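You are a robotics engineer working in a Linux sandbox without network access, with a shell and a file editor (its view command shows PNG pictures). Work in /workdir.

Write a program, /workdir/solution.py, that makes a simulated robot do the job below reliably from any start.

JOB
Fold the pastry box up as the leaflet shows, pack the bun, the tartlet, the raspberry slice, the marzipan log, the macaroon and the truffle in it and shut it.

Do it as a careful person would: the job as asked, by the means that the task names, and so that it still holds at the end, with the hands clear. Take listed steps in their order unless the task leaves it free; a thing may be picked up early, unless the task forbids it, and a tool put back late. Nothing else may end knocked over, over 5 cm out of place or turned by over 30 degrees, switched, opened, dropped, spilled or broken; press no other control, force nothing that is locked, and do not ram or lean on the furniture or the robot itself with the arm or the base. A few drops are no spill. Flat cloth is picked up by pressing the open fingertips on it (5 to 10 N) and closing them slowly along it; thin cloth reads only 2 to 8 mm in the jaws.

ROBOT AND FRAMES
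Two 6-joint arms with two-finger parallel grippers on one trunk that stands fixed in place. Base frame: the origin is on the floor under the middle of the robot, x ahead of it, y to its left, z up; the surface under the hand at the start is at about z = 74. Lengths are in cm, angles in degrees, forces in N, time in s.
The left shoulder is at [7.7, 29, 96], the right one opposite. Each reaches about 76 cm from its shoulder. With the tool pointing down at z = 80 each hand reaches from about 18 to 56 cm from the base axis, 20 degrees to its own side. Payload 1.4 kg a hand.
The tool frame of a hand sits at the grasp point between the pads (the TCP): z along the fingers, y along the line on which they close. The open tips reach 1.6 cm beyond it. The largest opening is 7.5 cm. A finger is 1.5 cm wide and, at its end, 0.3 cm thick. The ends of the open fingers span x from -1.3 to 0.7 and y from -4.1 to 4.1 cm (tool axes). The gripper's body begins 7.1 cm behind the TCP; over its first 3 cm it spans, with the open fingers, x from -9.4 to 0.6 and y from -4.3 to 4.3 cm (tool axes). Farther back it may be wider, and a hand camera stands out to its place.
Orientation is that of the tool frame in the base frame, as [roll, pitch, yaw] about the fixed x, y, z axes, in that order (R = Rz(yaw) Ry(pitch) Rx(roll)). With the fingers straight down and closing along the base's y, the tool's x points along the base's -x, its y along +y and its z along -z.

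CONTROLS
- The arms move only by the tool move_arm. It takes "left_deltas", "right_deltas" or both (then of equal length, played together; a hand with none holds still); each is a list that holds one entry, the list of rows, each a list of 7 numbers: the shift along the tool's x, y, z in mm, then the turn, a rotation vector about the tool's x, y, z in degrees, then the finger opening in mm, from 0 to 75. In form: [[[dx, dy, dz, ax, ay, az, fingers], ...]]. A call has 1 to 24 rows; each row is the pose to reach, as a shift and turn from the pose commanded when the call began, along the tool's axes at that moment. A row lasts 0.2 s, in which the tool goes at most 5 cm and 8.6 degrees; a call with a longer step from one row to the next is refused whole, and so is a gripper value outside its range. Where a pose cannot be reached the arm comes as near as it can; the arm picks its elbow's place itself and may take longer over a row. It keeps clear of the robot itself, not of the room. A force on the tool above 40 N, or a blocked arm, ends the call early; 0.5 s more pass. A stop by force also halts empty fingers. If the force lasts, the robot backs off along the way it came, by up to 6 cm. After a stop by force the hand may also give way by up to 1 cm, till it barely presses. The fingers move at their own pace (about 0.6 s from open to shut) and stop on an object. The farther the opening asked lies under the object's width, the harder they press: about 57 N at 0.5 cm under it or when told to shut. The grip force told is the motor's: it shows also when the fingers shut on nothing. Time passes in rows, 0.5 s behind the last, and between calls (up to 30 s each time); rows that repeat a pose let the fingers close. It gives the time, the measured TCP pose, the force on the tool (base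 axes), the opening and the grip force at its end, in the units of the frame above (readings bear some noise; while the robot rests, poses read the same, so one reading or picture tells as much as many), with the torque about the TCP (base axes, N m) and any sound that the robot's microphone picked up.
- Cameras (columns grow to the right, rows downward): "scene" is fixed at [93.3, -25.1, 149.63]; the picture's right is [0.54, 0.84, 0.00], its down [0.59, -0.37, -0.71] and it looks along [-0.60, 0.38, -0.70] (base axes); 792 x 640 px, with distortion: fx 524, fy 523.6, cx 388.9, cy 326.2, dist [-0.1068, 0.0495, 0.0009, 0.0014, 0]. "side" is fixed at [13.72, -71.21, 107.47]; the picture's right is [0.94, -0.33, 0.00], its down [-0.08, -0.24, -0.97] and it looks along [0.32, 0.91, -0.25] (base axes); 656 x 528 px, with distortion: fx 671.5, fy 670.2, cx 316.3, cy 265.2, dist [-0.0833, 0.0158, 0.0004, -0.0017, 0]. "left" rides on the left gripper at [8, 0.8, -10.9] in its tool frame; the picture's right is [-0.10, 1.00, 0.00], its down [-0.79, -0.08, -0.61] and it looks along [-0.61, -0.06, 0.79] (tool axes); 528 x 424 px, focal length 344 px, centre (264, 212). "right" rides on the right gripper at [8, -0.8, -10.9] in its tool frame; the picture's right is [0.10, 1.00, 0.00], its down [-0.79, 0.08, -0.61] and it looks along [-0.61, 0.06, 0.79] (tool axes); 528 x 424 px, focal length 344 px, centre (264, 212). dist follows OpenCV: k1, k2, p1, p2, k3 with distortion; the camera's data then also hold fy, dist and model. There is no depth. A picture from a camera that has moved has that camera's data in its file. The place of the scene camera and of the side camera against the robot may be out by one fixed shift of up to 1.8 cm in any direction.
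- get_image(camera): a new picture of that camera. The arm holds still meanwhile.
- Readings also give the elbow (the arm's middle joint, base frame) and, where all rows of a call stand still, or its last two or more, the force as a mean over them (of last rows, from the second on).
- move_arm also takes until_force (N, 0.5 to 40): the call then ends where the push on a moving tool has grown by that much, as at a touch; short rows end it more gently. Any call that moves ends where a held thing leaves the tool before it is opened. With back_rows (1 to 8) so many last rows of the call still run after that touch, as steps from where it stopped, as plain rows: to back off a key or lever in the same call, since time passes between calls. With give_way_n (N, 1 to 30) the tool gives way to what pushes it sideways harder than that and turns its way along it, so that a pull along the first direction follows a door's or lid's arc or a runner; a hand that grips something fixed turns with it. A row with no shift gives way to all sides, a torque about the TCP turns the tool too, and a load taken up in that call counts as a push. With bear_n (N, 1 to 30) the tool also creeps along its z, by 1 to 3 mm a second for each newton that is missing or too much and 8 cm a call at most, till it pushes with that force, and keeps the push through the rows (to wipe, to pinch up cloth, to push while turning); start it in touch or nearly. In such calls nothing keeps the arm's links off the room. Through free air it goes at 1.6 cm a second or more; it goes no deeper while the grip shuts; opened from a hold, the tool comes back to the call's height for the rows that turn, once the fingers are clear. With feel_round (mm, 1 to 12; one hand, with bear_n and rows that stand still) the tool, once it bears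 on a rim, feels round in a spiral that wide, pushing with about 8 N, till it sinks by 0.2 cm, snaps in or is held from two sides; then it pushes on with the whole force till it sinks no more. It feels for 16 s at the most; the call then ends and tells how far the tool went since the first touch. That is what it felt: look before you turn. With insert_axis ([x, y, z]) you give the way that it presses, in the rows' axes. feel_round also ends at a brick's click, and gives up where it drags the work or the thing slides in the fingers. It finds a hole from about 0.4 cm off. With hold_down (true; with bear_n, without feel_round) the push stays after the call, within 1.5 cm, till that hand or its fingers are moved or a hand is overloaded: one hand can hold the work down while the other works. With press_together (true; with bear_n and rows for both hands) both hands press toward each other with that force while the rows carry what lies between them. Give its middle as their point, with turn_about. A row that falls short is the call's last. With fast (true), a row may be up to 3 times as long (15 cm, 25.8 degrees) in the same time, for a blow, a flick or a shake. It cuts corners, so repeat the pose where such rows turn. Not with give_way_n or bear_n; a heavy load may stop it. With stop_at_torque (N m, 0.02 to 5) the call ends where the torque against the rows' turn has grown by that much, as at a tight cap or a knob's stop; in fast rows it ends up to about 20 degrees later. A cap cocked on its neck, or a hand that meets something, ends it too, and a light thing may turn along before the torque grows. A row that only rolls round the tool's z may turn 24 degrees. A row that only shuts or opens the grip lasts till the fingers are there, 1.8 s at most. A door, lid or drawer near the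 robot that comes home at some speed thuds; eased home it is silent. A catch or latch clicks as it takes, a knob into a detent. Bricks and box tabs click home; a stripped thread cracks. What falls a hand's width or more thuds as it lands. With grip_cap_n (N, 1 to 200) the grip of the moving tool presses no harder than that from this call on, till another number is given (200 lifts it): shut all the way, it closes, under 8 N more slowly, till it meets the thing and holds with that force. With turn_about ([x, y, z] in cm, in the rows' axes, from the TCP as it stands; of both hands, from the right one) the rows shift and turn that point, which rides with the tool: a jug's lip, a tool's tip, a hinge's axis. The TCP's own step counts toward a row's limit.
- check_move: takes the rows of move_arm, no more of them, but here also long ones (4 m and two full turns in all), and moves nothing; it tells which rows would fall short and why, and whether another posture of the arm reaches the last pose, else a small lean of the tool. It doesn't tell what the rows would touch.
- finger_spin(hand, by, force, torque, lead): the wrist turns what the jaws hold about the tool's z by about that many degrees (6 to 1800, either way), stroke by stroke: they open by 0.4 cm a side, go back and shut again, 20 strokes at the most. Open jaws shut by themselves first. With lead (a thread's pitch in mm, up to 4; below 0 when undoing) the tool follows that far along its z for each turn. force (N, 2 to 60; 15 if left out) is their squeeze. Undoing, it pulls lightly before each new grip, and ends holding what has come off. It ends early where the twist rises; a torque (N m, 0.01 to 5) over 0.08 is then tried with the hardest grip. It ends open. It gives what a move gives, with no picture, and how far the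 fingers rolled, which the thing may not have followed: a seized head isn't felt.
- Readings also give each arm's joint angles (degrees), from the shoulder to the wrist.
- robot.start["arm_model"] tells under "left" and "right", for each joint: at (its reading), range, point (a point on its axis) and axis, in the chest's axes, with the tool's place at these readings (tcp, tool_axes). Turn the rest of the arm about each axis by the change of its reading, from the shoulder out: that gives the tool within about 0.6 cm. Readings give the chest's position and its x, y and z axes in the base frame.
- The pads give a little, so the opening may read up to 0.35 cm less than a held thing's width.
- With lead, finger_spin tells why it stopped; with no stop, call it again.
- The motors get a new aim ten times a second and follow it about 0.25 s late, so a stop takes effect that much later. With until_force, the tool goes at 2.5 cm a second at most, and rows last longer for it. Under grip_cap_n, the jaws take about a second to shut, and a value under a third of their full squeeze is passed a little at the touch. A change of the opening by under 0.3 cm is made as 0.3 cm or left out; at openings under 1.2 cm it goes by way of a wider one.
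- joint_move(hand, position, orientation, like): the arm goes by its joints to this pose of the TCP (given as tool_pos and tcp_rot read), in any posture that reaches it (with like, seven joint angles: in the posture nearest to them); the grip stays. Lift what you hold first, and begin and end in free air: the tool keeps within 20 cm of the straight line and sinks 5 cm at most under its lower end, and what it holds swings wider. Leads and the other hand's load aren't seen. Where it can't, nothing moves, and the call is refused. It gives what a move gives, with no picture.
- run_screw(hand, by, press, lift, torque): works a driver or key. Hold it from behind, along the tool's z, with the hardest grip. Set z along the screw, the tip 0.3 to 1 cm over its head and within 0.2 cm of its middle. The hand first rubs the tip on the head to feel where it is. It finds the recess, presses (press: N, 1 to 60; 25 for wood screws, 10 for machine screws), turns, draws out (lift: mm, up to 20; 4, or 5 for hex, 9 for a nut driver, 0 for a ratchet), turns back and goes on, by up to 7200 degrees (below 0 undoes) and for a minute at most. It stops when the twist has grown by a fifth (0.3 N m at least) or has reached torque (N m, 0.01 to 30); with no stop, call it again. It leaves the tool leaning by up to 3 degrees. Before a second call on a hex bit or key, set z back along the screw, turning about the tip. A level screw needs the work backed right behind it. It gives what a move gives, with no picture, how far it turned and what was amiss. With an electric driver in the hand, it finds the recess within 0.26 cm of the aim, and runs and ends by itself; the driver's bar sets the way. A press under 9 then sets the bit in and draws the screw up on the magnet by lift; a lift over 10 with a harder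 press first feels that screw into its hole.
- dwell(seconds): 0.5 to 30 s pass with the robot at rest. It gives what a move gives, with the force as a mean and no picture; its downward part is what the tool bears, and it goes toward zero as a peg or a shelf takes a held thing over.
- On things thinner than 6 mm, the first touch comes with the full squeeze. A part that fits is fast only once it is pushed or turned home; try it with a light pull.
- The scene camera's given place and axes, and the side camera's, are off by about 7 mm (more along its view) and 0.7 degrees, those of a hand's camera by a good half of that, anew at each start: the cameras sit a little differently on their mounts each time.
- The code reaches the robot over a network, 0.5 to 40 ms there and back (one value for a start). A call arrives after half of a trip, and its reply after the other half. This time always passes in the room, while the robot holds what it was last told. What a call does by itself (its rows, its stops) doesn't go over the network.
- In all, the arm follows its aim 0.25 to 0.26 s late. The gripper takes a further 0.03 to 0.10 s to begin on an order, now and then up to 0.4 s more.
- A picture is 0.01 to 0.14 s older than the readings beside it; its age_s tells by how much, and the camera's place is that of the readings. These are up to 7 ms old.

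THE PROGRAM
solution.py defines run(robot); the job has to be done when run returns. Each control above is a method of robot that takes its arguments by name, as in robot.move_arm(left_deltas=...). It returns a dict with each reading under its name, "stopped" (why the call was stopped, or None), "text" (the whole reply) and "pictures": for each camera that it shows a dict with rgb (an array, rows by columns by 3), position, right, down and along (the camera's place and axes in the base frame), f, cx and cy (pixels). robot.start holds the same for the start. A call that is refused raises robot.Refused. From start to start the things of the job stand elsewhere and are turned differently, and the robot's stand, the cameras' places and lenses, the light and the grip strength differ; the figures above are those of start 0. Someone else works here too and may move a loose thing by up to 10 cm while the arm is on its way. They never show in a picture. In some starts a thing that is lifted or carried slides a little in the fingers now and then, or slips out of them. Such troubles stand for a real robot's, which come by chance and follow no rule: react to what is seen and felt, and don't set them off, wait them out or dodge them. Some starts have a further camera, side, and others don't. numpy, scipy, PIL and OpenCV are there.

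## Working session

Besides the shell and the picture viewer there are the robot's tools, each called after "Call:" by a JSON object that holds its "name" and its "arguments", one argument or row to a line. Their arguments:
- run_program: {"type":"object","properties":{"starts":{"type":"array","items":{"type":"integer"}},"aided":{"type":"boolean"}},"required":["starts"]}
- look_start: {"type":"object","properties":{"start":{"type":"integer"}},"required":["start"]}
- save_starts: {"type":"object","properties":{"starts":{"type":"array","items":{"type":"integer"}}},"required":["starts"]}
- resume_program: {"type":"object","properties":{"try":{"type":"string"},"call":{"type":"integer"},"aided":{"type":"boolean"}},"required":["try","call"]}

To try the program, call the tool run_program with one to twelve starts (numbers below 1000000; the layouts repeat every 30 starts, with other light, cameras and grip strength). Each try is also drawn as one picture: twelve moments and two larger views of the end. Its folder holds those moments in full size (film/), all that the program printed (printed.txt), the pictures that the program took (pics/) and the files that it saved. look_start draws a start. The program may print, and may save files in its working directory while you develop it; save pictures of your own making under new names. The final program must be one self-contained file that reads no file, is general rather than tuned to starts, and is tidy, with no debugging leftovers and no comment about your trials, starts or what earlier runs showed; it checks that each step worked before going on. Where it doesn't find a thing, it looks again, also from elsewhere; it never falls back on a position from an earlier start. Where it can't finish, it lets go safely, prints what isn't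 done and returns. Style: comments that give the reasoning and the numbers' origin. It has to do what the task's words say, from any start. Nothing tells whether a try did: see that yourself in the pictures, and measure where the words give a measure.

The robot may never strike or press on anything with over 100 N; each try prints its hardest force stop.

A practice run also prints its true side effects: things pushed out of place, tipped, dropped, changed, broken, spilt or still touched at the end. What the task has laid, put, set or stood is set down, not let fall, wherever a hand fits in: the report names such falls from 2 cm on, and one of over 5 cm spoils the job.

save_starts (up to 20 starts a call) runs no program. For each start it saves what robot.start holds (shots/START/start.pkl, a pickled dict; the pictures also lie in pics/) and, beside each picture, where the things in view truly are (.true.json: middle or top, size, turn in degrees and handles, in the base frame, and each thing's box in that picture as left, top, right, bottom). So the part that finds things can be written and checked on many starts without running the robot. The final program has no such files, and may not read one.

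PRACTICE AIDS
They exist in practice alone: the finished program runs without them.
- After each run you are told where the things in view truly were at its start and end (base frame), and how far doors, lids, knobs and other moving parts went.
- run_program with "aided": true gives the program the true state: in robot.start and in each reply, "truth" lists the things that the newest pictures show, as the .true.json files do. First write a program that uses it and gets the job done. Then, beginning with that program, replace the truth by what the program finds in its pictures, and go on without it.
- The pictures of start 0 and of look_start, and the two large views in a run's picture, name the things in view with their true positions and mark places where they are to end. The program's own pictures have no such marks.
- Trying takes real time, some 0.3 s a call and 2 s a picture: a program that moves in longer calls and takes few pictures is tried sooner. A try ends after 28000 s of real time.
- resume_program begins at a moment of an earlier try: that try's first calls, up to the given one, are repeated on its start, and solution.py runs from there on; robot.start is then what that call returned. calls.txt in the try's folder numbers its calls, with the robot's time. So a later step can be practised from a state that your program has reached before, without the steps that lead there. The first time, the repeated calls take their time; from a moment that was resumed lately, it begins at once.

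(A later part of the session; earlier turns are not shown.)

```bash
cd /workdir && cat src/40_calibrate.py src/45_ground.py src/50_plan.py
```

```text
# ------------------------------------------------------------------------------------- calibration

# The joints read up to 5 degrees off, which puts the fingertips 2 cm out.  The flat blank is a good
# target: each picture of it tells where the camera truly was, and a few postures tell the offsets.
REPEAT = np.repeat([0.07, 0.2], 3)      # cm and degrees that the joints' play leaves unexplained


def solve_calibration(arm, sights, place, doubt):
    """The calibration and the blank's place (known within `doubt`) that best explain the sights,
    each of which is a view and its fit.  Also gives each sight's misfit in standard deviations."""
    spread = np.r_[CALIBRATION_SPREAD, doubt]
    weights = [np.linalg.cholesky(np.linalg.inv(np.linalg.inv(fit.information + 1e-3 * np.eye(6))
                                                + np.diag(REPEAT ** 2))).T for _, fit in sights]

    def misfits(x):
        box, rows = Box(place + x[15:]), []
        for (view, fit), weight in zip(sights, weights):
            eye, axes = arm.camera(view.joints, x[:15])
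            R = fit.box.R @ box.R.T
            eye, axes = fit.box.origin + R @ (eye - box.origin), R @ axes
            shift = eye - fit.eye + 16 * (axes - fit.axes)[:, 2]
            rows.append(weight @ np.r_[shift, turn_vector(axes @ fit.axes.T)])
        return np.array(rows)

    x, trust = np.r_[arm.calibration, 0, 0, 0], np.ones(len(sights))
    for round_ in range(6):
        r = misfits(x)
        if round_ > 1:                                    # a picture that was misread loses its say
            trust = 1 / (1 + (r ** 2).mean(1) / 6)
        J = np.array([((misfits(x + 0.01 * e) - r) * trust[:, None]).ravel() / 0.01 for e in np.eye(18)]).T
        x -= np.linalg.solve(J.T @ J + np.diag(spread ** -2.0), J.T @ (r * trust[:, None]).ravel() + x / spread ** 2)
    return x[:15], place + x[15:], np.sqrt((misfits(x) ** 2).mean(1))


def sight_of_blank(view, box, known):
    """Where the camera stood over the flat blank.  Until the calibration is `known`, that takes a search."""
    if known:
        fit = fit_box([view], box, play=(0.8, 2), roam=0.01)
        if fit.support > 0.75:
            return fit
    fit = find_box([view], box, 5, 10, 0.7, play=(1, 3))
    R = box.R @ fit.box.R.T                               # the same sight, with the blank back in its place
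    return fit._replace(box=box, eye=box.origin + R @ (fit.eye - fit.box.origin), axes=R @ fit.axes)


def calibration_steps(arm, over):
    """Poses above a point of the table that differ in each wrist joint and in reach."""
    out = unit((over - arm.foot) * [1, 1, 0])
    side = np.cross(UP, out)
    for spin, lean_out, lean_side, ahead, aside, height in (
            (0, 0, 0, 0, 0, 15), (50, 28, 0, 4, -5, 12), (100, 0, -24, -3, 4, 11), (95, 0, 20, 0, -5, 11),
            (30, -14, 0, -5, 5, 11), (-35, 22, 22, 3, -6, 10), (-100, 0, 24, -3, -3, 11), (-95, 10, -20, 2, 5, 11),
            (-10, 0, -26, -2, 6, 12)):
        R = turn(side, -lean_out) @ turn(out, -lean_side) @ turn(UP, spin) @ pointing_down(side)
        step = Step(over + ahead * out + aside * side + height * UP, R, 7.5)
        if arm.margin(step.tip, R) > 3:
            yield step
# ---------------------------------------------------------------------------------- the free table

class Ground:
    """Where the table is bare, from pictures of the scene camera with the arms in different places."""
    CELL = 0.5
    XS, YS = np.arange(5, 90, CELL), np.arange(-45, 80, CELL)

    def __init__(self, views, box):
        cells = grid(self.XS, self.YS, [TABLE]).reshape(len(self.XS), len(self.YS), 3)
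        under = ray_hits(1e4 * UP, (cells.reshape(-1, 3) - box.origin) @ box.R, *placements(box.angles))
        off_blank = self.distance(np.isfinite(under.min(0)).reshape(cells.shape[:2]))
        seen, bare, dark = np.any([self.classify(view, cells, off_blank) for view in views], 0)
        blank = off_blank < 1.3
        # The near edge runs across the robot's front, and the blank lies on the table.
        firm = self.shape(bare | blank & seen, cv2.MORPH_OPEN, 1.5)[:, (self.YS > 0) & (self.YS < 55)]
        firsts = [self.XS[column.argmax()] for column in firm.T if column.any()]
        self.edge = min(np.percentile(firsts, 20), box.point(box.marks())[:, 0].min() + 5)

        # A hidden cell is taken to be like the nearest one seen.  Slivers of table colour are no room,
        # and specks such as knots in the wood are no obstacles.
        nearest = tuple(distance_transform_edt(~seen, return_distances=False, return_indices=True))
        free = self.shape(bare[nearest] | blank, cv2.MORPH_OPEN, 1.5)
        labels = cv2.connectedComponents(np.uint8(free), connectivity=4)[1]
        free = self.shape(labels == labels.flat[off_blank.argmin()], cv2.MORPH_CLOSE, 1)
        # The board is the one broad dark patch.  A hand may pass over it, but not over what else there is.
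        # The box may overhang the near edge, where all but the board is the floor or the robot itself.
        board = (dark & ~bare)[nearest] & ~free & (self.XS > self.edge + 2)[:, None]
        self.board = self.shape(self.shape(board, cv2.MORPH_CLOSE, 3), cv2.MORPH_OPEN, 6)
        by_board = self.distance(self.board) < 5
        free |= (self.XS < self.edge + 14)[:, None] & ~by_board
        self.room = [self.distance(~clear) - self.distance(clear) for clear in (free, free | by_board)]

    def distance(self, mask):
        return distance_transform_edt(~mask) * self.CELL

    def shape(self, mask, how, radius):
        disc = cv2.getStructuringElement(cv2.MORPH_ELLIPSE, (int(2 * radius / self.CELL) + 1,) * 2)
        return cv2.morphologyEx(np.uint8(mask), how, disc) > 0

    def classify(self, view, cells, off_blank):
        """The cells seen, those bare, and those of dark wood.  The table's colour drifts with the glare,
        so it is learnt round the blank and followed outward."""
        uv = view.project(cells)
        seen = sample(view.free, uv) > 0.9
        colour = np.stack([sample(view.tan, uv), sample(cv2.blur(view.light, (3, 3)), uv)], -1)
        expected = np.median(colour[seen & (off_blank > 1.3) & (off_blank < 4)], 0)
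        spread = lambda a: cv2.GaussianBlur(a, (0, 0), 7 / self.CELL).reshape(a.shape)
        for reach in (4, 7, 10, 14, 18, 24, 30, 40):
            tan, light = np.moveaxis(colour - expected, -1, 0)
            # The leaflet is 0.15 bluer than the table; shade makes the table a little redder as well as darker.
            bare = seen & (abs(tan + 0.15 * light) < 0.055) & (light > -0.4) & (light < 0.2)
            trusted = np.float32(bare & (off_blank > 1.3) & (off_blank < reach))[..., None]
            expected = (spread(colour * trusted) + 1e-3 * expected) / (spread(trusted) + 1e-3)
        return seen, bare, seen & (tan > 0.08) & (light < -0.45)

    def room_for(self, places, points):
        """How near, at each place of the box, these points of its frame come to an obstacle (below 0
        inside one).  The pastries on their board are 3 cm high, and the leaflet leans back."""
        room = np.full(len(places), np.inf)
        c, s = cos(places[:, 2]), sin(places[:, 2])
        for x, y, z in points:
            i = np.clip((places[:, 0] + c * x - s * y - self.XS[0]) / self.CELL + 0.5, 0, len(self.XS) - 1).astype(int)
            k = np.clip((places[:, 1] + s * x + c * y - self.YS[0]) / self.CELL + 0.5, 0, len(self.YS) - 1).astype(int)
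            room = np.minimum(room, self.room[int(z > 3.3)][i, k] + 0.2 * max(z, 0))
        return room


# -------------------------------------------------------------------------- a place for each step

# No one place of the box suits every fold, and the table has little room to spare.  So each step
# names its needs: for a hand, the poses (in the box's frame) of each way in which it could be done.
Need = namedtuple("Need", "arm ways")
COMFORT = np.array([6.0, 1.5, 2.0])     # to spare: degrees in the joints, cm to obstacles, cm to the table's edge


def margins(arm, step, places):
    turns = yaw_turns(places[:, 2])
    return arm.margin(np.c_[places[:, :2], np.full(len(places), TABLE)] + turns @ step.tip, turns @ step.R)


def hand_points(arm, step):
    """The hand's outermost points: fingertips, finger roots and plates, camera."""
    half = step.opening / 2
    points = [(x, sign * (half + y), z) for x, y, z in ((0, 0.3, 0), (0, 1.4, -3.5), (0, 2.8, -8), (-9.4, 2.8, -7)) for sign in (1, -1)]
    return step.tip + np.array(points + [arm.camera_place + 2.5 * X]) @ step.R.T


def box_comfort(ground, box, places):
    room = ground.room_for(places, box.marks()[MARK_KIND == CUT][::4])
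    return room / COMFORT[1], (places[:, 0] - 7 - ground.edge) / COMFORT[2]


def comfort(ground, box, places, needs):
    """How well each place suits the needs (1 is well, 0 is barely), and the best way for each need."""
    total, chosen = np.minimum(np.minimum(*box_comfort(ground, box, places)), 1.8), []
    for arm, ways in needs:
        scores = []
        for steps in ways.values():
            score = np.where(total > -1.5, 3.0, -2)
            for step in steps:
                live = np.flatnonzero(score > -1.5)
                parts = [score[live], margins(arm, step, places[live]) / COMFORT[0],
                         ground.room_for(places[live], hand_points(arm, step)) / COMFORT[1] + 0.5]
                if step.force is not None and step.force[2] < -5:     # a press needs the table under it
                    parts.append((places[live, 0] + (yaw_turns(places[live, 2]) @ step.at)[:, 0] - ground.edge) / COMFORT[2])
                score[live] = np.min(parts, 0)
            scores.append(score)
        # Ways are listed best first; a later one has to be clearly easier.
        preferred = np.argmax(np.minimum(scores, 1) - 0.02 * np.arange(len(ways))[:, None], 0)
        total = np.minimum(total, np.max(scores, 0))
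        chosen.append([list(ways)[k] for k in preferred])
    return total, chosen


def plan_slide(ground, box, arm, grips, needs):
    """The place that suits the needs best, and the grip and the path that take the box there."""
    axes = [np.arange(box.place[k] - (box.place[k] - low) // 1, high) for k, low, high in ((0, 22, 56), (1, 0, 46))]
    axes.append(box.place[2] + np.arange(-129, 130, 3))
    places = grid(*axes)
    index = np.arange(len(places)).reshape([len(axis) for axis in axes])
    start = np.abs(places - box.place).sum(1).argmin()
    room, support = box_comfort(ground, box, places)
    toll = 1 + 6 * np.clip(1.5 - room, 0, 10) ** 2 + 6 * np.clip(-1 - support, 0, 10) ** 2
    a, b = (np.concatenate([np.moveaxis(index, k, 0)[part].ravel() for k in range(3)]) for part in (slice(-1), slice(1, None)))

    routes = []
    for step in grips.values():
        dear = toll + 10 * np.clip(4 - margins(arm, step, places), 0, 30) ** 2
        graph = coo_matrix(((dear[a] + dear[b]) / 2, (a, b)), shape=(len(places),) * 2)
        routes.append((*dijkstra(graph, directed=False, indices=start, return_predecessors=True), dear))
    costs = np.array([cost + dear[start] for cost, _, dear in routes])
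    goals = np.flatnonzero((room > -0.5) & (support > -0.5) & (costs.min(0) < costs.min() + 3000))
    if not len(goals):
        return -np.inf, None, None
    worth = comfort(ground, box, places[goals], needs)[0]
    best = np.argmax(worth - 0.25 * np.log1p(costs.min(0)[goals] / 30))
    choice = costs[:, goals[best]].argmin()
    path = [goals[best]]
    while path[-1] != start:
        path.append(routes[choice][1][path[-1]])
    # A running mean takes the stairs out of the grid's path.
    path = places[path[::-1]]
    padded = np.pad(path, ((2, 4), (0, 0)), "edge")
    return worth[best], list(grips)[choice], np.mean([padded[k:k + len(path) + 2] for k in range(5)], 0)
```

```bash
cd /workdir && cat src/55_fold.py
```

```text
# ----------------------------------------------------------------------------------------- folding

# All poses from here on are in the box's frame.  A crease that is held for some seconds keeps about
# 0.62 of its angle beyond the first 6 degrees, so each fold goes far past its aim.
FREE_GRIP = 200                  # the cap that lifts the cap
FLIPS = (1, -1)                  # the two ways round in which a hand can close across a line
SKEWS = (0, 12, 22, 30)          # leaning about the closing line adds to the reach


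def rest_after(angle):
    return 0.62 * (angle - 6)


def sink(press):
    """How far below the surface the tips read under a press: the pads and the links give."""
    return 0.2 + 0.022 * press


class Hinge(namedtuple("Hinge", "point out flip skew", defaults=(0,))):
    """Poses about a crease.  The flat flap lies along `out` from `point`; the hand closes across the
    crease, with its outer finger on the flap's side."""

    def step(self, u, z, roll, opening, anchor=0.0, press=0.0, share=None):
        """The hand rolled so that its outer finger rises.  The point that lies u outward of the crease
        and z above it is the inner tip (anchor -1), the outer one (1) or between; `share` says the same
        of where the hand presses down."""
        out = np.array(self.out, float)
        R = turn(np.cross(out, UP), roll) @ pointing_down(self.flip * out)
        half = self.flip * R[:, 1] * opening / 2
        tip = self.point + u * out + z * UP - anchor * half - 0.65 * sin(self.skew) * R[:, 2]
        at = tip + (anchor if share is None else share) * half * (1 + 0.4 / max(opening, 2))
        return Step(tip, R @ turn(Y, -self.skew), opening, -press * UP, at)

    def gripping(self, angle, opening, depth=1.3, press=0.0):
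        """The hand lined up with the flap at this angle, its tips `depth` from the crease."""
        return self.step(depth * cos(angle), depth * sin(angle), angle - 90, opening, press=press)._replace(at=np.array(self.point))


def hovering(step):
    return step._replace(tip=np.r_[step.tip[:2], max(step.tip[2], 7.5 + abs(step.R[2, 1]) * step.opening / 2)], force=None)


# Flaps that lie on the table: where the hand works on the crease, the way out, and the flap's length.
FLAPS = {
    "left side": ((-9.15, 0, 0), (-1, 0, 0), 4.8), "right side": ((9.15, 0, 0), (1, 0, 0), 4.8),
    "left lid wing": ((-8.67, 22, 0), (-1, 0, 0), 3.96), "right lid wing": ((8.67, 22, 0), (1, 0, 0), 3.96),
    "lid flap": ((0, 28.3, 0), (0, 1, 0), 3.97), "wall top": ((0, -12.96, 0), (0, -1, 0), 5.37),
}


def hinges(name):
    return [Hinge(*FLAPS[name][:2], flip) for flip in FLIPS]


def pinch_step(hinge, angle, inside, roll, opening, share=-1.0, inward=6):
    """The inner tip presses on the card.  Its friction and the arm's inward push bear the squeeze, until
    the flap is steep enough (35 degrees) to stop that tip in the corner."""
    flat = np.clip((35 - angle - 1.3 * roll) / 10, 0, 1)
    press = 17 + 5 * flat
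    step = hinge.step(-inside, HALF_CARD - sink(press) + 0.3 * sin(max(roll, 0)), roll, opening, -1, press, share)
    return step._replace(force=step.force - inward * flat * np.array(hinge.out))


def pinch_poses(hinge, length, top):
    landing = pinch_step(hinge, 0, 6.8 - length, 0, 7.5)
    return [hovering(landing), landing, pinch_step(hinge, 0, 0.7, top, length)]


def pinch_up(job, hinge, length, angle, top=32, inside=0.7, slack=0.8, squeeze=12):
    """Lifts a flap off the table.  The inner tip holds the blank down just inside the crease, the outer
    one squeezes on the flap's edge, and the hand rolls about the inner one.  The squeeze is light and
    ends `slack` short of the flap's length, so that the card can't buckle."""
    arm = job.left

    def feasible(roll):
        step = job.box.step(pinch_step(hinge, angle, inside, roll, length + inside))
        return arm.strain(step) < 0.9 and arm.margin(step.tip, step.R) > 2

    top = next((roll - 2 for roll in range(14, top + 1, 2) if not feasible(roll)), top)
    level = -2.3                                          # the inner tip stands on card, the outer on the table
    landing, snug, shut = max(6.8 - length * cos(angle), inside), min(length + inside, 7.5), length - slack
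    job.approach(arm, hinge.step(-landing, max(1.2, length * sin(angle) + 0.6), level, 7.5, -1))
    job.act(arm, [hinge.step(-landing, 0, level, 7.5, -1), pinch_step(hinge, 0, landing, level, 7.5, -0.65, 0)], 0.2)
    job.act(arm, [pinch_step(hinge, 0, inside, -3, snug, -0.65, 0)] * 3)
    job.act(arm, [pinch_step(hinge, 0, inside, -3, snug, -0.65)._replace(opening=shut)] * 4, 0.3, grip_cap_n=12)
    for roll in np.linspace(0, top, int(top / 12) + 2)[1:]:
        inside = max(arm.opening - length, 0)
        job.act(arm, [pinch_step(hinge, angle, inside, roll, arm.opening)._replace(opening=shut)], 0.15, grip_cap_n=squeeze)
        job.wait(5 if roll == top else 1.5)
    # The press goes first: opening under it would wedge the inner tip into the table.
    job.act(arm, [hinge.step(-inside, 0.1, top, arm.opening, -1)._replace(opening=shut)], 0.4)
    job.act(arm, [hinge.step(-inside - 0.3, 0.8, top, 6.5, -1), hinge.step(-2, 2, 0, 7.5, -1), hinge.step(-2, 7, 0, 7.5, -1)],
            grip_cap_n=FREE_GRIP)


def overfold_poses(hinge, length, top):
    return [hinge.step(length + 1.5, 2, -12, 5, 1), hinge.gripping(78, 0), hinge.gripping(top, 0, press=6), hinge.gripping(90, 4, 8)]


def overfold(job, hinge, length, angle, top, least=1.2):
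    """Takes a raised flap by its faces, the tips `least` from the crease, and folds it to `top`.
    Pressing down at the crease keeps the rest of the box from tipping up."""
    arm = job.left
    lean = next((a for a in np.arange(np.clip(70 - angle, 0, 25), 0, -2) if job.fits(arm, hinge.step(length + 1, 3, -a, 5, 1))), 0)
    # The outer tip goes as far under the flap as the table lets it.
    u, z = length * cos(angle), length * sin(angle)
    overlap = min(z / cos(lean) - 0.1, length - least)
    u, z = u - overlap * sin(lean), z - overlap * cos(lean) - 0.2
    opening = min(overlap * np.tan(np.radians(abs(90 - lean - angle))) + 2.6, 7)
    outside = lambda gap, back: hinge.step(u + gap + back * sin(lean), z + back * cos(lean), -lean, opening, 1)
    job.approach(arm, outside(0.9, overlap + 1))
    job.act(arm, [outside(0.9, 0), outside(0, 0)], 0.3)
    # The shutting fingers draw the flap into line with them, and the blank slides to suit.
    job.box.place[:2] += (job.box.R @ hinge.out)[:2] * (u - z * np.tan(np.radians(lean)) - opening / 2 / cos(lean))
    depth = length - overlap
    job.act(arm, [hinge.gripping(90 - lean, 0, (z + opening / 2 * sin(lean)) / cos(lean))] * 2 + [hinge.gripping(90 - lean, 0, depth)] * 3)
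    if arm.opening < 0.08:                                # card reads 0.2
        raise Trouble("the fingers missed a flap")
    hold = 8
    if overlap < 2:
        top, hold = min(top, 105), 3                      # too little in hand for the full fold
    top = next((a for a in range(top, 70, -1) if job.fits(arm, hinge.gripping(a, 0, depth), 1)), 70)
    job.act(arm, [hinge.gripping(a, 0, depth, press=6) for a in np.linspace(90 - lean, top, 6)], 0.5)
    job.wait(hold)
    loose = max(rest_after(top) + 10, 90 - lean)
    job.act(arm, [hinge.gripping(a, 0, depth, press=3) for a in np.linspace(top, loose, 4)]
            + [hinge.gripping(loose, 4, depth)] * 2 + [hinge.gripping(loose, 4, length + 1.5), hinge.gripping(90, 4, 8)])


def flatten_step(hinge, length, angle, z, press=0.0, wider=0.0):
    """The hand astride a flap, the inner tip standing a flap's length inside the crease and the outer
    pad on the flap's back."""
    inside, roll = length + 0.1, np.clip(angle - 80, 3, 28)
    if angle > 90 + roll:
        opening = (HALF_CARD * (1 + cos(angle)) + inside * sin(angle)) / sin(angle - roll)
    else:
        opening = inside * cos(roll) + length * cos(angle - roll) + HALF_CARD
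    return hinge.step(-inside - press * roll / 860, z, roll, min(opening + wider, 7.5), -1, press)


def flatten_poses(hinge, length):
    return [flatten_step(hinge, length, 75, 7, 0, 1.2), flatten_step(hinge, length, 160, 0, 16)]


def flatten(job, hinge, length, angle, top=160):
    """Squeezes a standing flap down further than a hand that holds it could lean.  It gets within about
    8 degrees of `top`."""
    at, low = lambda *a: flatten_step(hinge, length, *a), HALF_CARD - sink(16) + 0.1
    job.approach(job.left, at(angle, 6, 0, 1.2))
    job.act(job.left, [at(angle, 1, 0, 1.2), at(angle, 0.2, 0, 1.2), at(angle, low, 16, 1.2), at(angle, low, 16, 0.6)], 0.3)
    job.act(job.left, [at(a, low, 16) for a in np.repeat(np.linspace(angle, top, 12), 2)], 0.3)
    job.wait(8)
    job.act(job.left, [at(top, 0.2)] * 2 + [at(a, 0.5) for a in np.linspace(top, 90, 5)] + [at(90, 1, 0, 1), at(90, 7, 0, 1)], 0.5)


def holding(flip, skew, x, y, roll, press):
    """Shut fingertips that press the box on the table, or hover 2 cm over that spot."""
    return Hinge((x, y, 0), (0, -1, 0), flip, skew).step(0, HALF_CARD - sink(press) if press else 2, roll, 0, 0, press)


def hold_need(arm, *spot):
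    return Need(arm, {(flip, skew, *spot): [hovering(holding(flip, skew, *spot, 0)), holding(flip, skew, *spot, 15)]
                      for skew in SKEWS for flip in FLIPS})


def hold_down(job, arm, way):
    job.approach(arm, holding(*way, 0))
    job.act(arm, [holding(*way, 4), holding(*way, 15)], 0.25)


def let_go(job, arm, way):
    job.act(arm, [holding(*way, 0), hovering(holding(*way, 0))], 0.4)


# The ears: the corner that each turns about, and how far it is folded.  The front ones are to lean
# on the front wall, and the back ones must not overhang the back wall's crease.
EARS = {"right back ear": (1, 1, 153), "left back ear": (-1, 1, 153), "left front ear": (-1, -1, 130), "right front ear": (1, -1, 130)}


def ear_step(name, flip, angle, opening, z=2.6):
    """The grip is far enough out for the fingers' plates to pass over the side wall."""
    sx, sy, _ = EARS[name]
    along = turn(UP, angle * sx * sy) @ (sy * Y)
    return Step(np.array([9.15 * sx, 7.82 * sy, z]) + along * (3.4 if flip > 0 else 4.8), pointing_down(flip * np.cross(UP, along)), opening)


def ear_need(arm, name):
    return Need(arm, {flip: [ear_step(name, flip, 0, 3, 7.5)] + [ear_step(name, flip, a, 0) for a in np.linspace(0, EARS[name][2] - 6, 6)]
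                      for flip in FLIPS})


def fold_ear(job, name, flip):
    arm, angle, at = job.left, job.box.angles[name], lambda *a: ear_step(name, flip, *a)
    job.approach(arm, at(angle, 3.4, 6.5))
    job.act(arm, [at(angle, 3.4)] + [at(angle, 0)] * 4, 0.5)
    if arm.opening < 0.08:
        raise Trouble(f"the fingers missed the {name}")
    top = next((a for a in range(EARS[name][2], 90, -2) if job.fits(arm, at(a, 0), 1)), 90)
    job.act(arm, [at(a, 0) for a in np.linspace(angle, top, 22)])
    job.wait(8)
    rest = job.box.angles[name] = rest_after(top)
    job.act(arm, [at(a, 0) for a in np.linspace(top, rest, 8)] + [at(rest, 2.5)] * 3 + [at(rest, 2.5, 8)])


# ---------------------------------------------------------------------------------- the front wall

# The wall top and the inner wall, creased beforehand, stand up from the front wall like a hook.  The
# left hand holds the base down.  The right one raises the wall against the ears with its outer
# finger, and closes the other over the hook to push it down inside, till its tabs click into the base.

def forward(angle):
    """The direction of a front panel that is folded this far from flat."""
    return np.array([0, -cos(angle), sin(angle)])


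def hook_step(way, front, angle, opening, depth=2.6, force=0.0):
    step = Hinge(-8.15 * Y + 4.81 * forward(front), (0, -1, 0), *way).gripping(angle, opening, depth)
    return step._replace(force=force * forward(front + 90), at=step.tip)


def scoop_step(way, y, z, lean, opening, inward=0.0, down=0.0):
    """The outer tip at (y, z)."""
    return Hinge((0, 0, 0), (0, -1, 0), *way).step(-y, z, -lean, opening, 1, 0, 0)._replace(force=inward * Y - down * UP)


def under_wall(front, push):
    """The outer tip 1.3 cm below the wall's top edge, whichever of the two touches first."""
    _, y, z = -8.15 * Y + 4.81 * forward(front) + HALF_CARD * forward(front - 90) - 1.3 * forward(max(front, 50))
    return y, z, 40, 7.5, push * sin(front), -push * cos(front)


def on_wall(front, push):
    """The outer tip low on the wall, so that the inner one can come down far enough later."""
    _, y, z = -8.15 * Y + 2.2 * forward(front) + HALF_CARD * forward(front - 90)
    return y, z, np.interp(front, (50, 90), (46, 58)), 7.5, push * sin(front), -push * cos(front) / 2


def tucking(top, inner, inward, down):
    """The outer tip on the upright wall and the inner one 3.9 cm along the inner wall."""
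    _, y, z = 0.68 * forward(90 + top) + 3.9 * forward(90 + top + inner) + HALF_CARD * forward(top + inner) + [0, 0.15, 4.81]
    rise = max(z - 2.2, 0)
    return -8.3, z - rise, np.degrees(np.arctan2(rise, y)), np.hypot(rise, y), inward, down


def front_need(arm):
    def poses(way):
        return [hook_step(way, 0, 62, 4, 7), hook_step(way, 0, 62, 0), hook_step(way, 58, 90, 0), scoop_step(way, -14.5, 0.8, 40, 7.5),
                scoop_step(way, *on_wall(90, 0)), scoop_step(way, -8.3, 1, 0, 2.4), scoop_step(way, -9, 6.5, 10, 4)]
    return Need(arm, {(flip, skew): poses((flip, skew)) for skew in SKEWS for flip in FLIPS})


def lift_front(job, way, top=58):
    """Draws the front wall up by its hook, till it rests high enough for a fingertip to go under it."""
    arm, front, hook = job.right, job.box.angles["front wall"], job.hook()
    at = lambda *a, **k: hook_step(way, *a, **k)
    angle = min(front + hook, 90)
    job.approach(arm, at(front, angle, 4, 7))
    job.act(arm, [at(front, angle, 4)] + [at(front, angle, 0)] * 4)
    if arm.opening < 0.08:
        raise Trouble("the fingers missed the inner wall")
    job.act(arm, [at(a, min(a + hook, 90), 0, force=4) for a in np.linspace(front, top, 6)], 0.3)
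    job.wait(5)
    rest = rest_after(top)
    job.act(arm, [at(rest, 90, 0)] + [at(rest, 90, 4)] * 2 + [at(rest, 85, 4, 7)])


def raise_front(job, way):
    """Pushes the front wall upright once.  It springs back to about 52 degrees."""
    arm, front, at = job.right, job.box.angles["front wall"], lambda *a: scoop_step(way, *a)
    y, z = under_wall(front, 0)[:2]
    job.approach(arm, at(y - 3, z + 4, 40, 7.5))
    job.act(arm, [at(y - 2.2, z + 1, 40, 7.5), at(y - 1.7, z - 0.3, 40, 7.5)], 0.4)
    job.act(arm, [at(y, z - 0.2, 40, 7.5)], 0.2)
    job.act(arm, [at(*under_wall(a, 5)) for a in np.linspace(front, 90, 5)[1:]], 0.12)
    job.wait(4)
    job.act(arm, [at(*under_wall(a, 0)) for a in (80, 65, 50)] + [at(-13.5, 3.5, 40, 7.5), at(-14, 6, 40, 7.5)], 0.4)


def lock_front(job, way):
    arm, front, at = job.right, job.box.angles["front wall"], lambda *a: scoop_step(way, *a)
    y, z = on_wall(front, 0)[:2]
    job.approach(arm, at(y - 4, z + 3, 46, 7.5))
    job.act(arm, [at(y - 2, z, 46, 7.5)], 0.4)
    job.act(arm, [at(*on_wall(a, 8)) for a in np.linspace(front, 90, 3)], 0.2)
    # The hook drags the ears inward as it comes over them; easing off once lets them spring back.
    path = [on_wall(90, 8)] + [tucking(*stage) for stage in (
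        (50, 0, 8, 0), (90, 0, 8, 5), (90, 15, 8, 9), (75, 0, 8, 4), (90, 0, 8, 5), (90, 20, 8, 9), (90, 40, 6, 11), (90, 55, 4, 11), (90, 67, 3, 11))]
    for a, b in zip(path, path[1:]):
        job.act(arm, [at(*stage) for stage in np.linspace(a, b, 6)[1:]], 0.3)
    job.act(arm, [at(-8.3, 1, 0, 1, 0, 3)._replace(opening=0)] * 6)
    job.act(arm, [at(-9, 1.9, 0, 2.4)] * 3)
    job.act(arm, [at(-9.5, 1.9, 0, 6)] * 3 + [at(-9.5, 6.5, 10, 6)], 0.4)


# ----------------------------------------------------------------------- the back wall and the lid

def backward(angle):
    return np.array([0, cos(angle), sin(angle)])


def flap_step(flip, back, opening, depth=2.0):
    """A grip on the lid's flap, with the back wall and the lid raised as one by `back`."""
    return Hinge(8.15 * Y + 20.15 * backward(back), (0, 1, 0), flip).gripping(min(82 + back, 138), opening, depth)


def push_step(skew, angle, along, slope, gap=0.0):
    """Shut fingertips, pointing down at `slope`, `along` cm up the outside of the lid, which stands at
    `angle` to the table.  The back wall takes 0.82 of that angle until it is upright.  While the lid is
    flatter than the fingers' backs (20 degrees), its end rests on them."""
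    off = HALF_CARD + 0.3 + gap + (15.35 - along) * np.tan(np.radians(max(slope + 20 - angle, 0)))
    z = unit(skew * X - backward(slope))
    x = unit(-X + z * z[0])
    return Step(8.15 * Y + 4.8 * backward(min(0.82 * angle, 90)) + along * backward(angle) + off * backward(angle - 90),
                np.column_stack([x, np.cross(z, x), z]), 0)


def behind_lid(skew, angle):
    """The first poses of a push: over the lid's end, under it, and by its outside."""
    _, y, z = 8.15 * Y + 4.8 * backward(0.82 * angle) + 15.35 * backward(angle)
    near = push_step(skew, angle, 13, 40, 0.5)
    return [push_step(skew, angle, 13, 70)._replace(tip=np.array([0, y + 3.7, z + 7])),
            near._replace(tip=np.array([0, y + 2, max(near.tip[2], 4)])), near]


def raising_step(skew, angle):
    return push_step(skew, angle, np.interp(angle, (65, 90), (13, 12)), np.interp(angle, (40, 115), (40, 60)))


def shutting_step(skew, angle):
    return push_step(skew, angle, np.interp(angle, (55, 100), (12, 9)), np.interp(angle, (55, 160), (42, 60)))


def tucker_step(way, y, z):
    return Hinge((0, 0, 0), (0, -1, 0), *way).step(-y, z, -45, 0)


def lid_needs(job):
    """What the left hand needs to lift the lid by its flap and to push it, and the right one to hold the
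    base and to guide the flap in."""
    pushes = lambda skew: behind_lid(skew, 18) + [raising_step(skew, 115)] + [shutting_step(skew, a) for a in (100, 160, 192)]
    return [Need(job.left, {flip: [flap_step(flip, 0, 4, 6)] + [flap_step(flip, back, 0) for back in (0, 30, 60)] for flip in FLIPS}),
            Need(job.left, {skew: pushes(skew) for skew in (0.5, 0.4, 0.6, 0.3, 0.7)}),
            hold_need(job.right, 0, -2.5, -22),
            Need(job.right, {(flip, skew): [tucker_step((flip, skew), *p) for p in ((-10, 4), (-6.4, 6.9))] for skew in SKEWS for flip in FLIPS})]


def lift_lid(job, flip):
    """Lifts the lid by its flap, till it rests high enough for the fingers to go under it."""
    arm, back, at = job.left, job.box.angles["back wall"], lambda *a: flap_step(flip, *a)
    job.approach(arm, at(back, 4, 6))
    job.act(arm, [at(back, 4)] + [at(back, 0)] * 4)
    if arm.opening < 0.08:
        raise Trouble("the fingers missed the lid's flap")
    top = next((a for a in range(65, 40, -1) if job.fits(arm, at(a, 0), 1)), 40)
    job.act(arm, [at(a, 0) for a in np.linspace(back, top, 12)], 0.5)
    job.wait(5)
    job.act(arm, [at(a, 0) for a in np.linspace(top, 37, 6)] + [at(37, 4)] * 2 + [at(37, 4, 7)])


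def get_behind_lid(job, skew):
    over, *under = behind_lid(skew, job.lid())
    job.approach(job.left, over)
    job.act(job.left, under, 0.5)


def leave_lid(job, skew, angle):
    over, under, _ = behind_lid(skew, angle)
    job.act(job.left, [under._replace(tip=under.tip + Y), over._replace(tip=over.tip + Y)], 0.5)


def raise_back(job, skew):
    start = job.lid()
    get_behind_lid(job, skew)
    job.act(job.left, [raising_step(skew, a) for a in np.linspace(start, 115, 14)], 0.3)
    job.wait(6)
    job.act(job.left, [raising_step(skew, a) for a in np.linspace(115, 45, 8)], 0.5)
    leave_lid(job, skew, 45)


def shut_lid(job, skew, way):
    """The left hand pushes the lid over, which trails it by 5 degrees.  The right one stops the box from
    sliding, and then presses the flap in as its edge comes down on the front wall."""
    left, right = job.left, job.right
    push = lambda *angles: job.act(left, [shutting_step(skew, a) for a in angles], 0.15)
    tuck = lambda *points: job.act(right, [tucker_step(way, *p) for p in points], 0.15)
    job.approach(right, tucker_step(way, -10.5, 4.5))
    tuck((-8.6, 3.8))
    start = job.lid()
    get_behind_lid(job, skew)
    job.act(left, [shutting_step(skew, a) for a in np.linspace(start, 158, 18)], 0.25)
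    push(163, 168)
    job.act(right, [tucker_step(way, -10, 4.5), tucker_step(way, -9.5, 6.9)], 0.3)
    tuck((-6.4, 6.9))
    push(174)
    tuck((-6.5, 5.7))
    push(179)
    tuck((-9.5, 6.5))
    push(185, 192)
    job.wait(8)
    push(185, 178)
    job.act(right, [tucker_step(way, -14, 9)])
    job.act(left, [push_step(skew, 178, 9, 60, 5)], 0.15)
```

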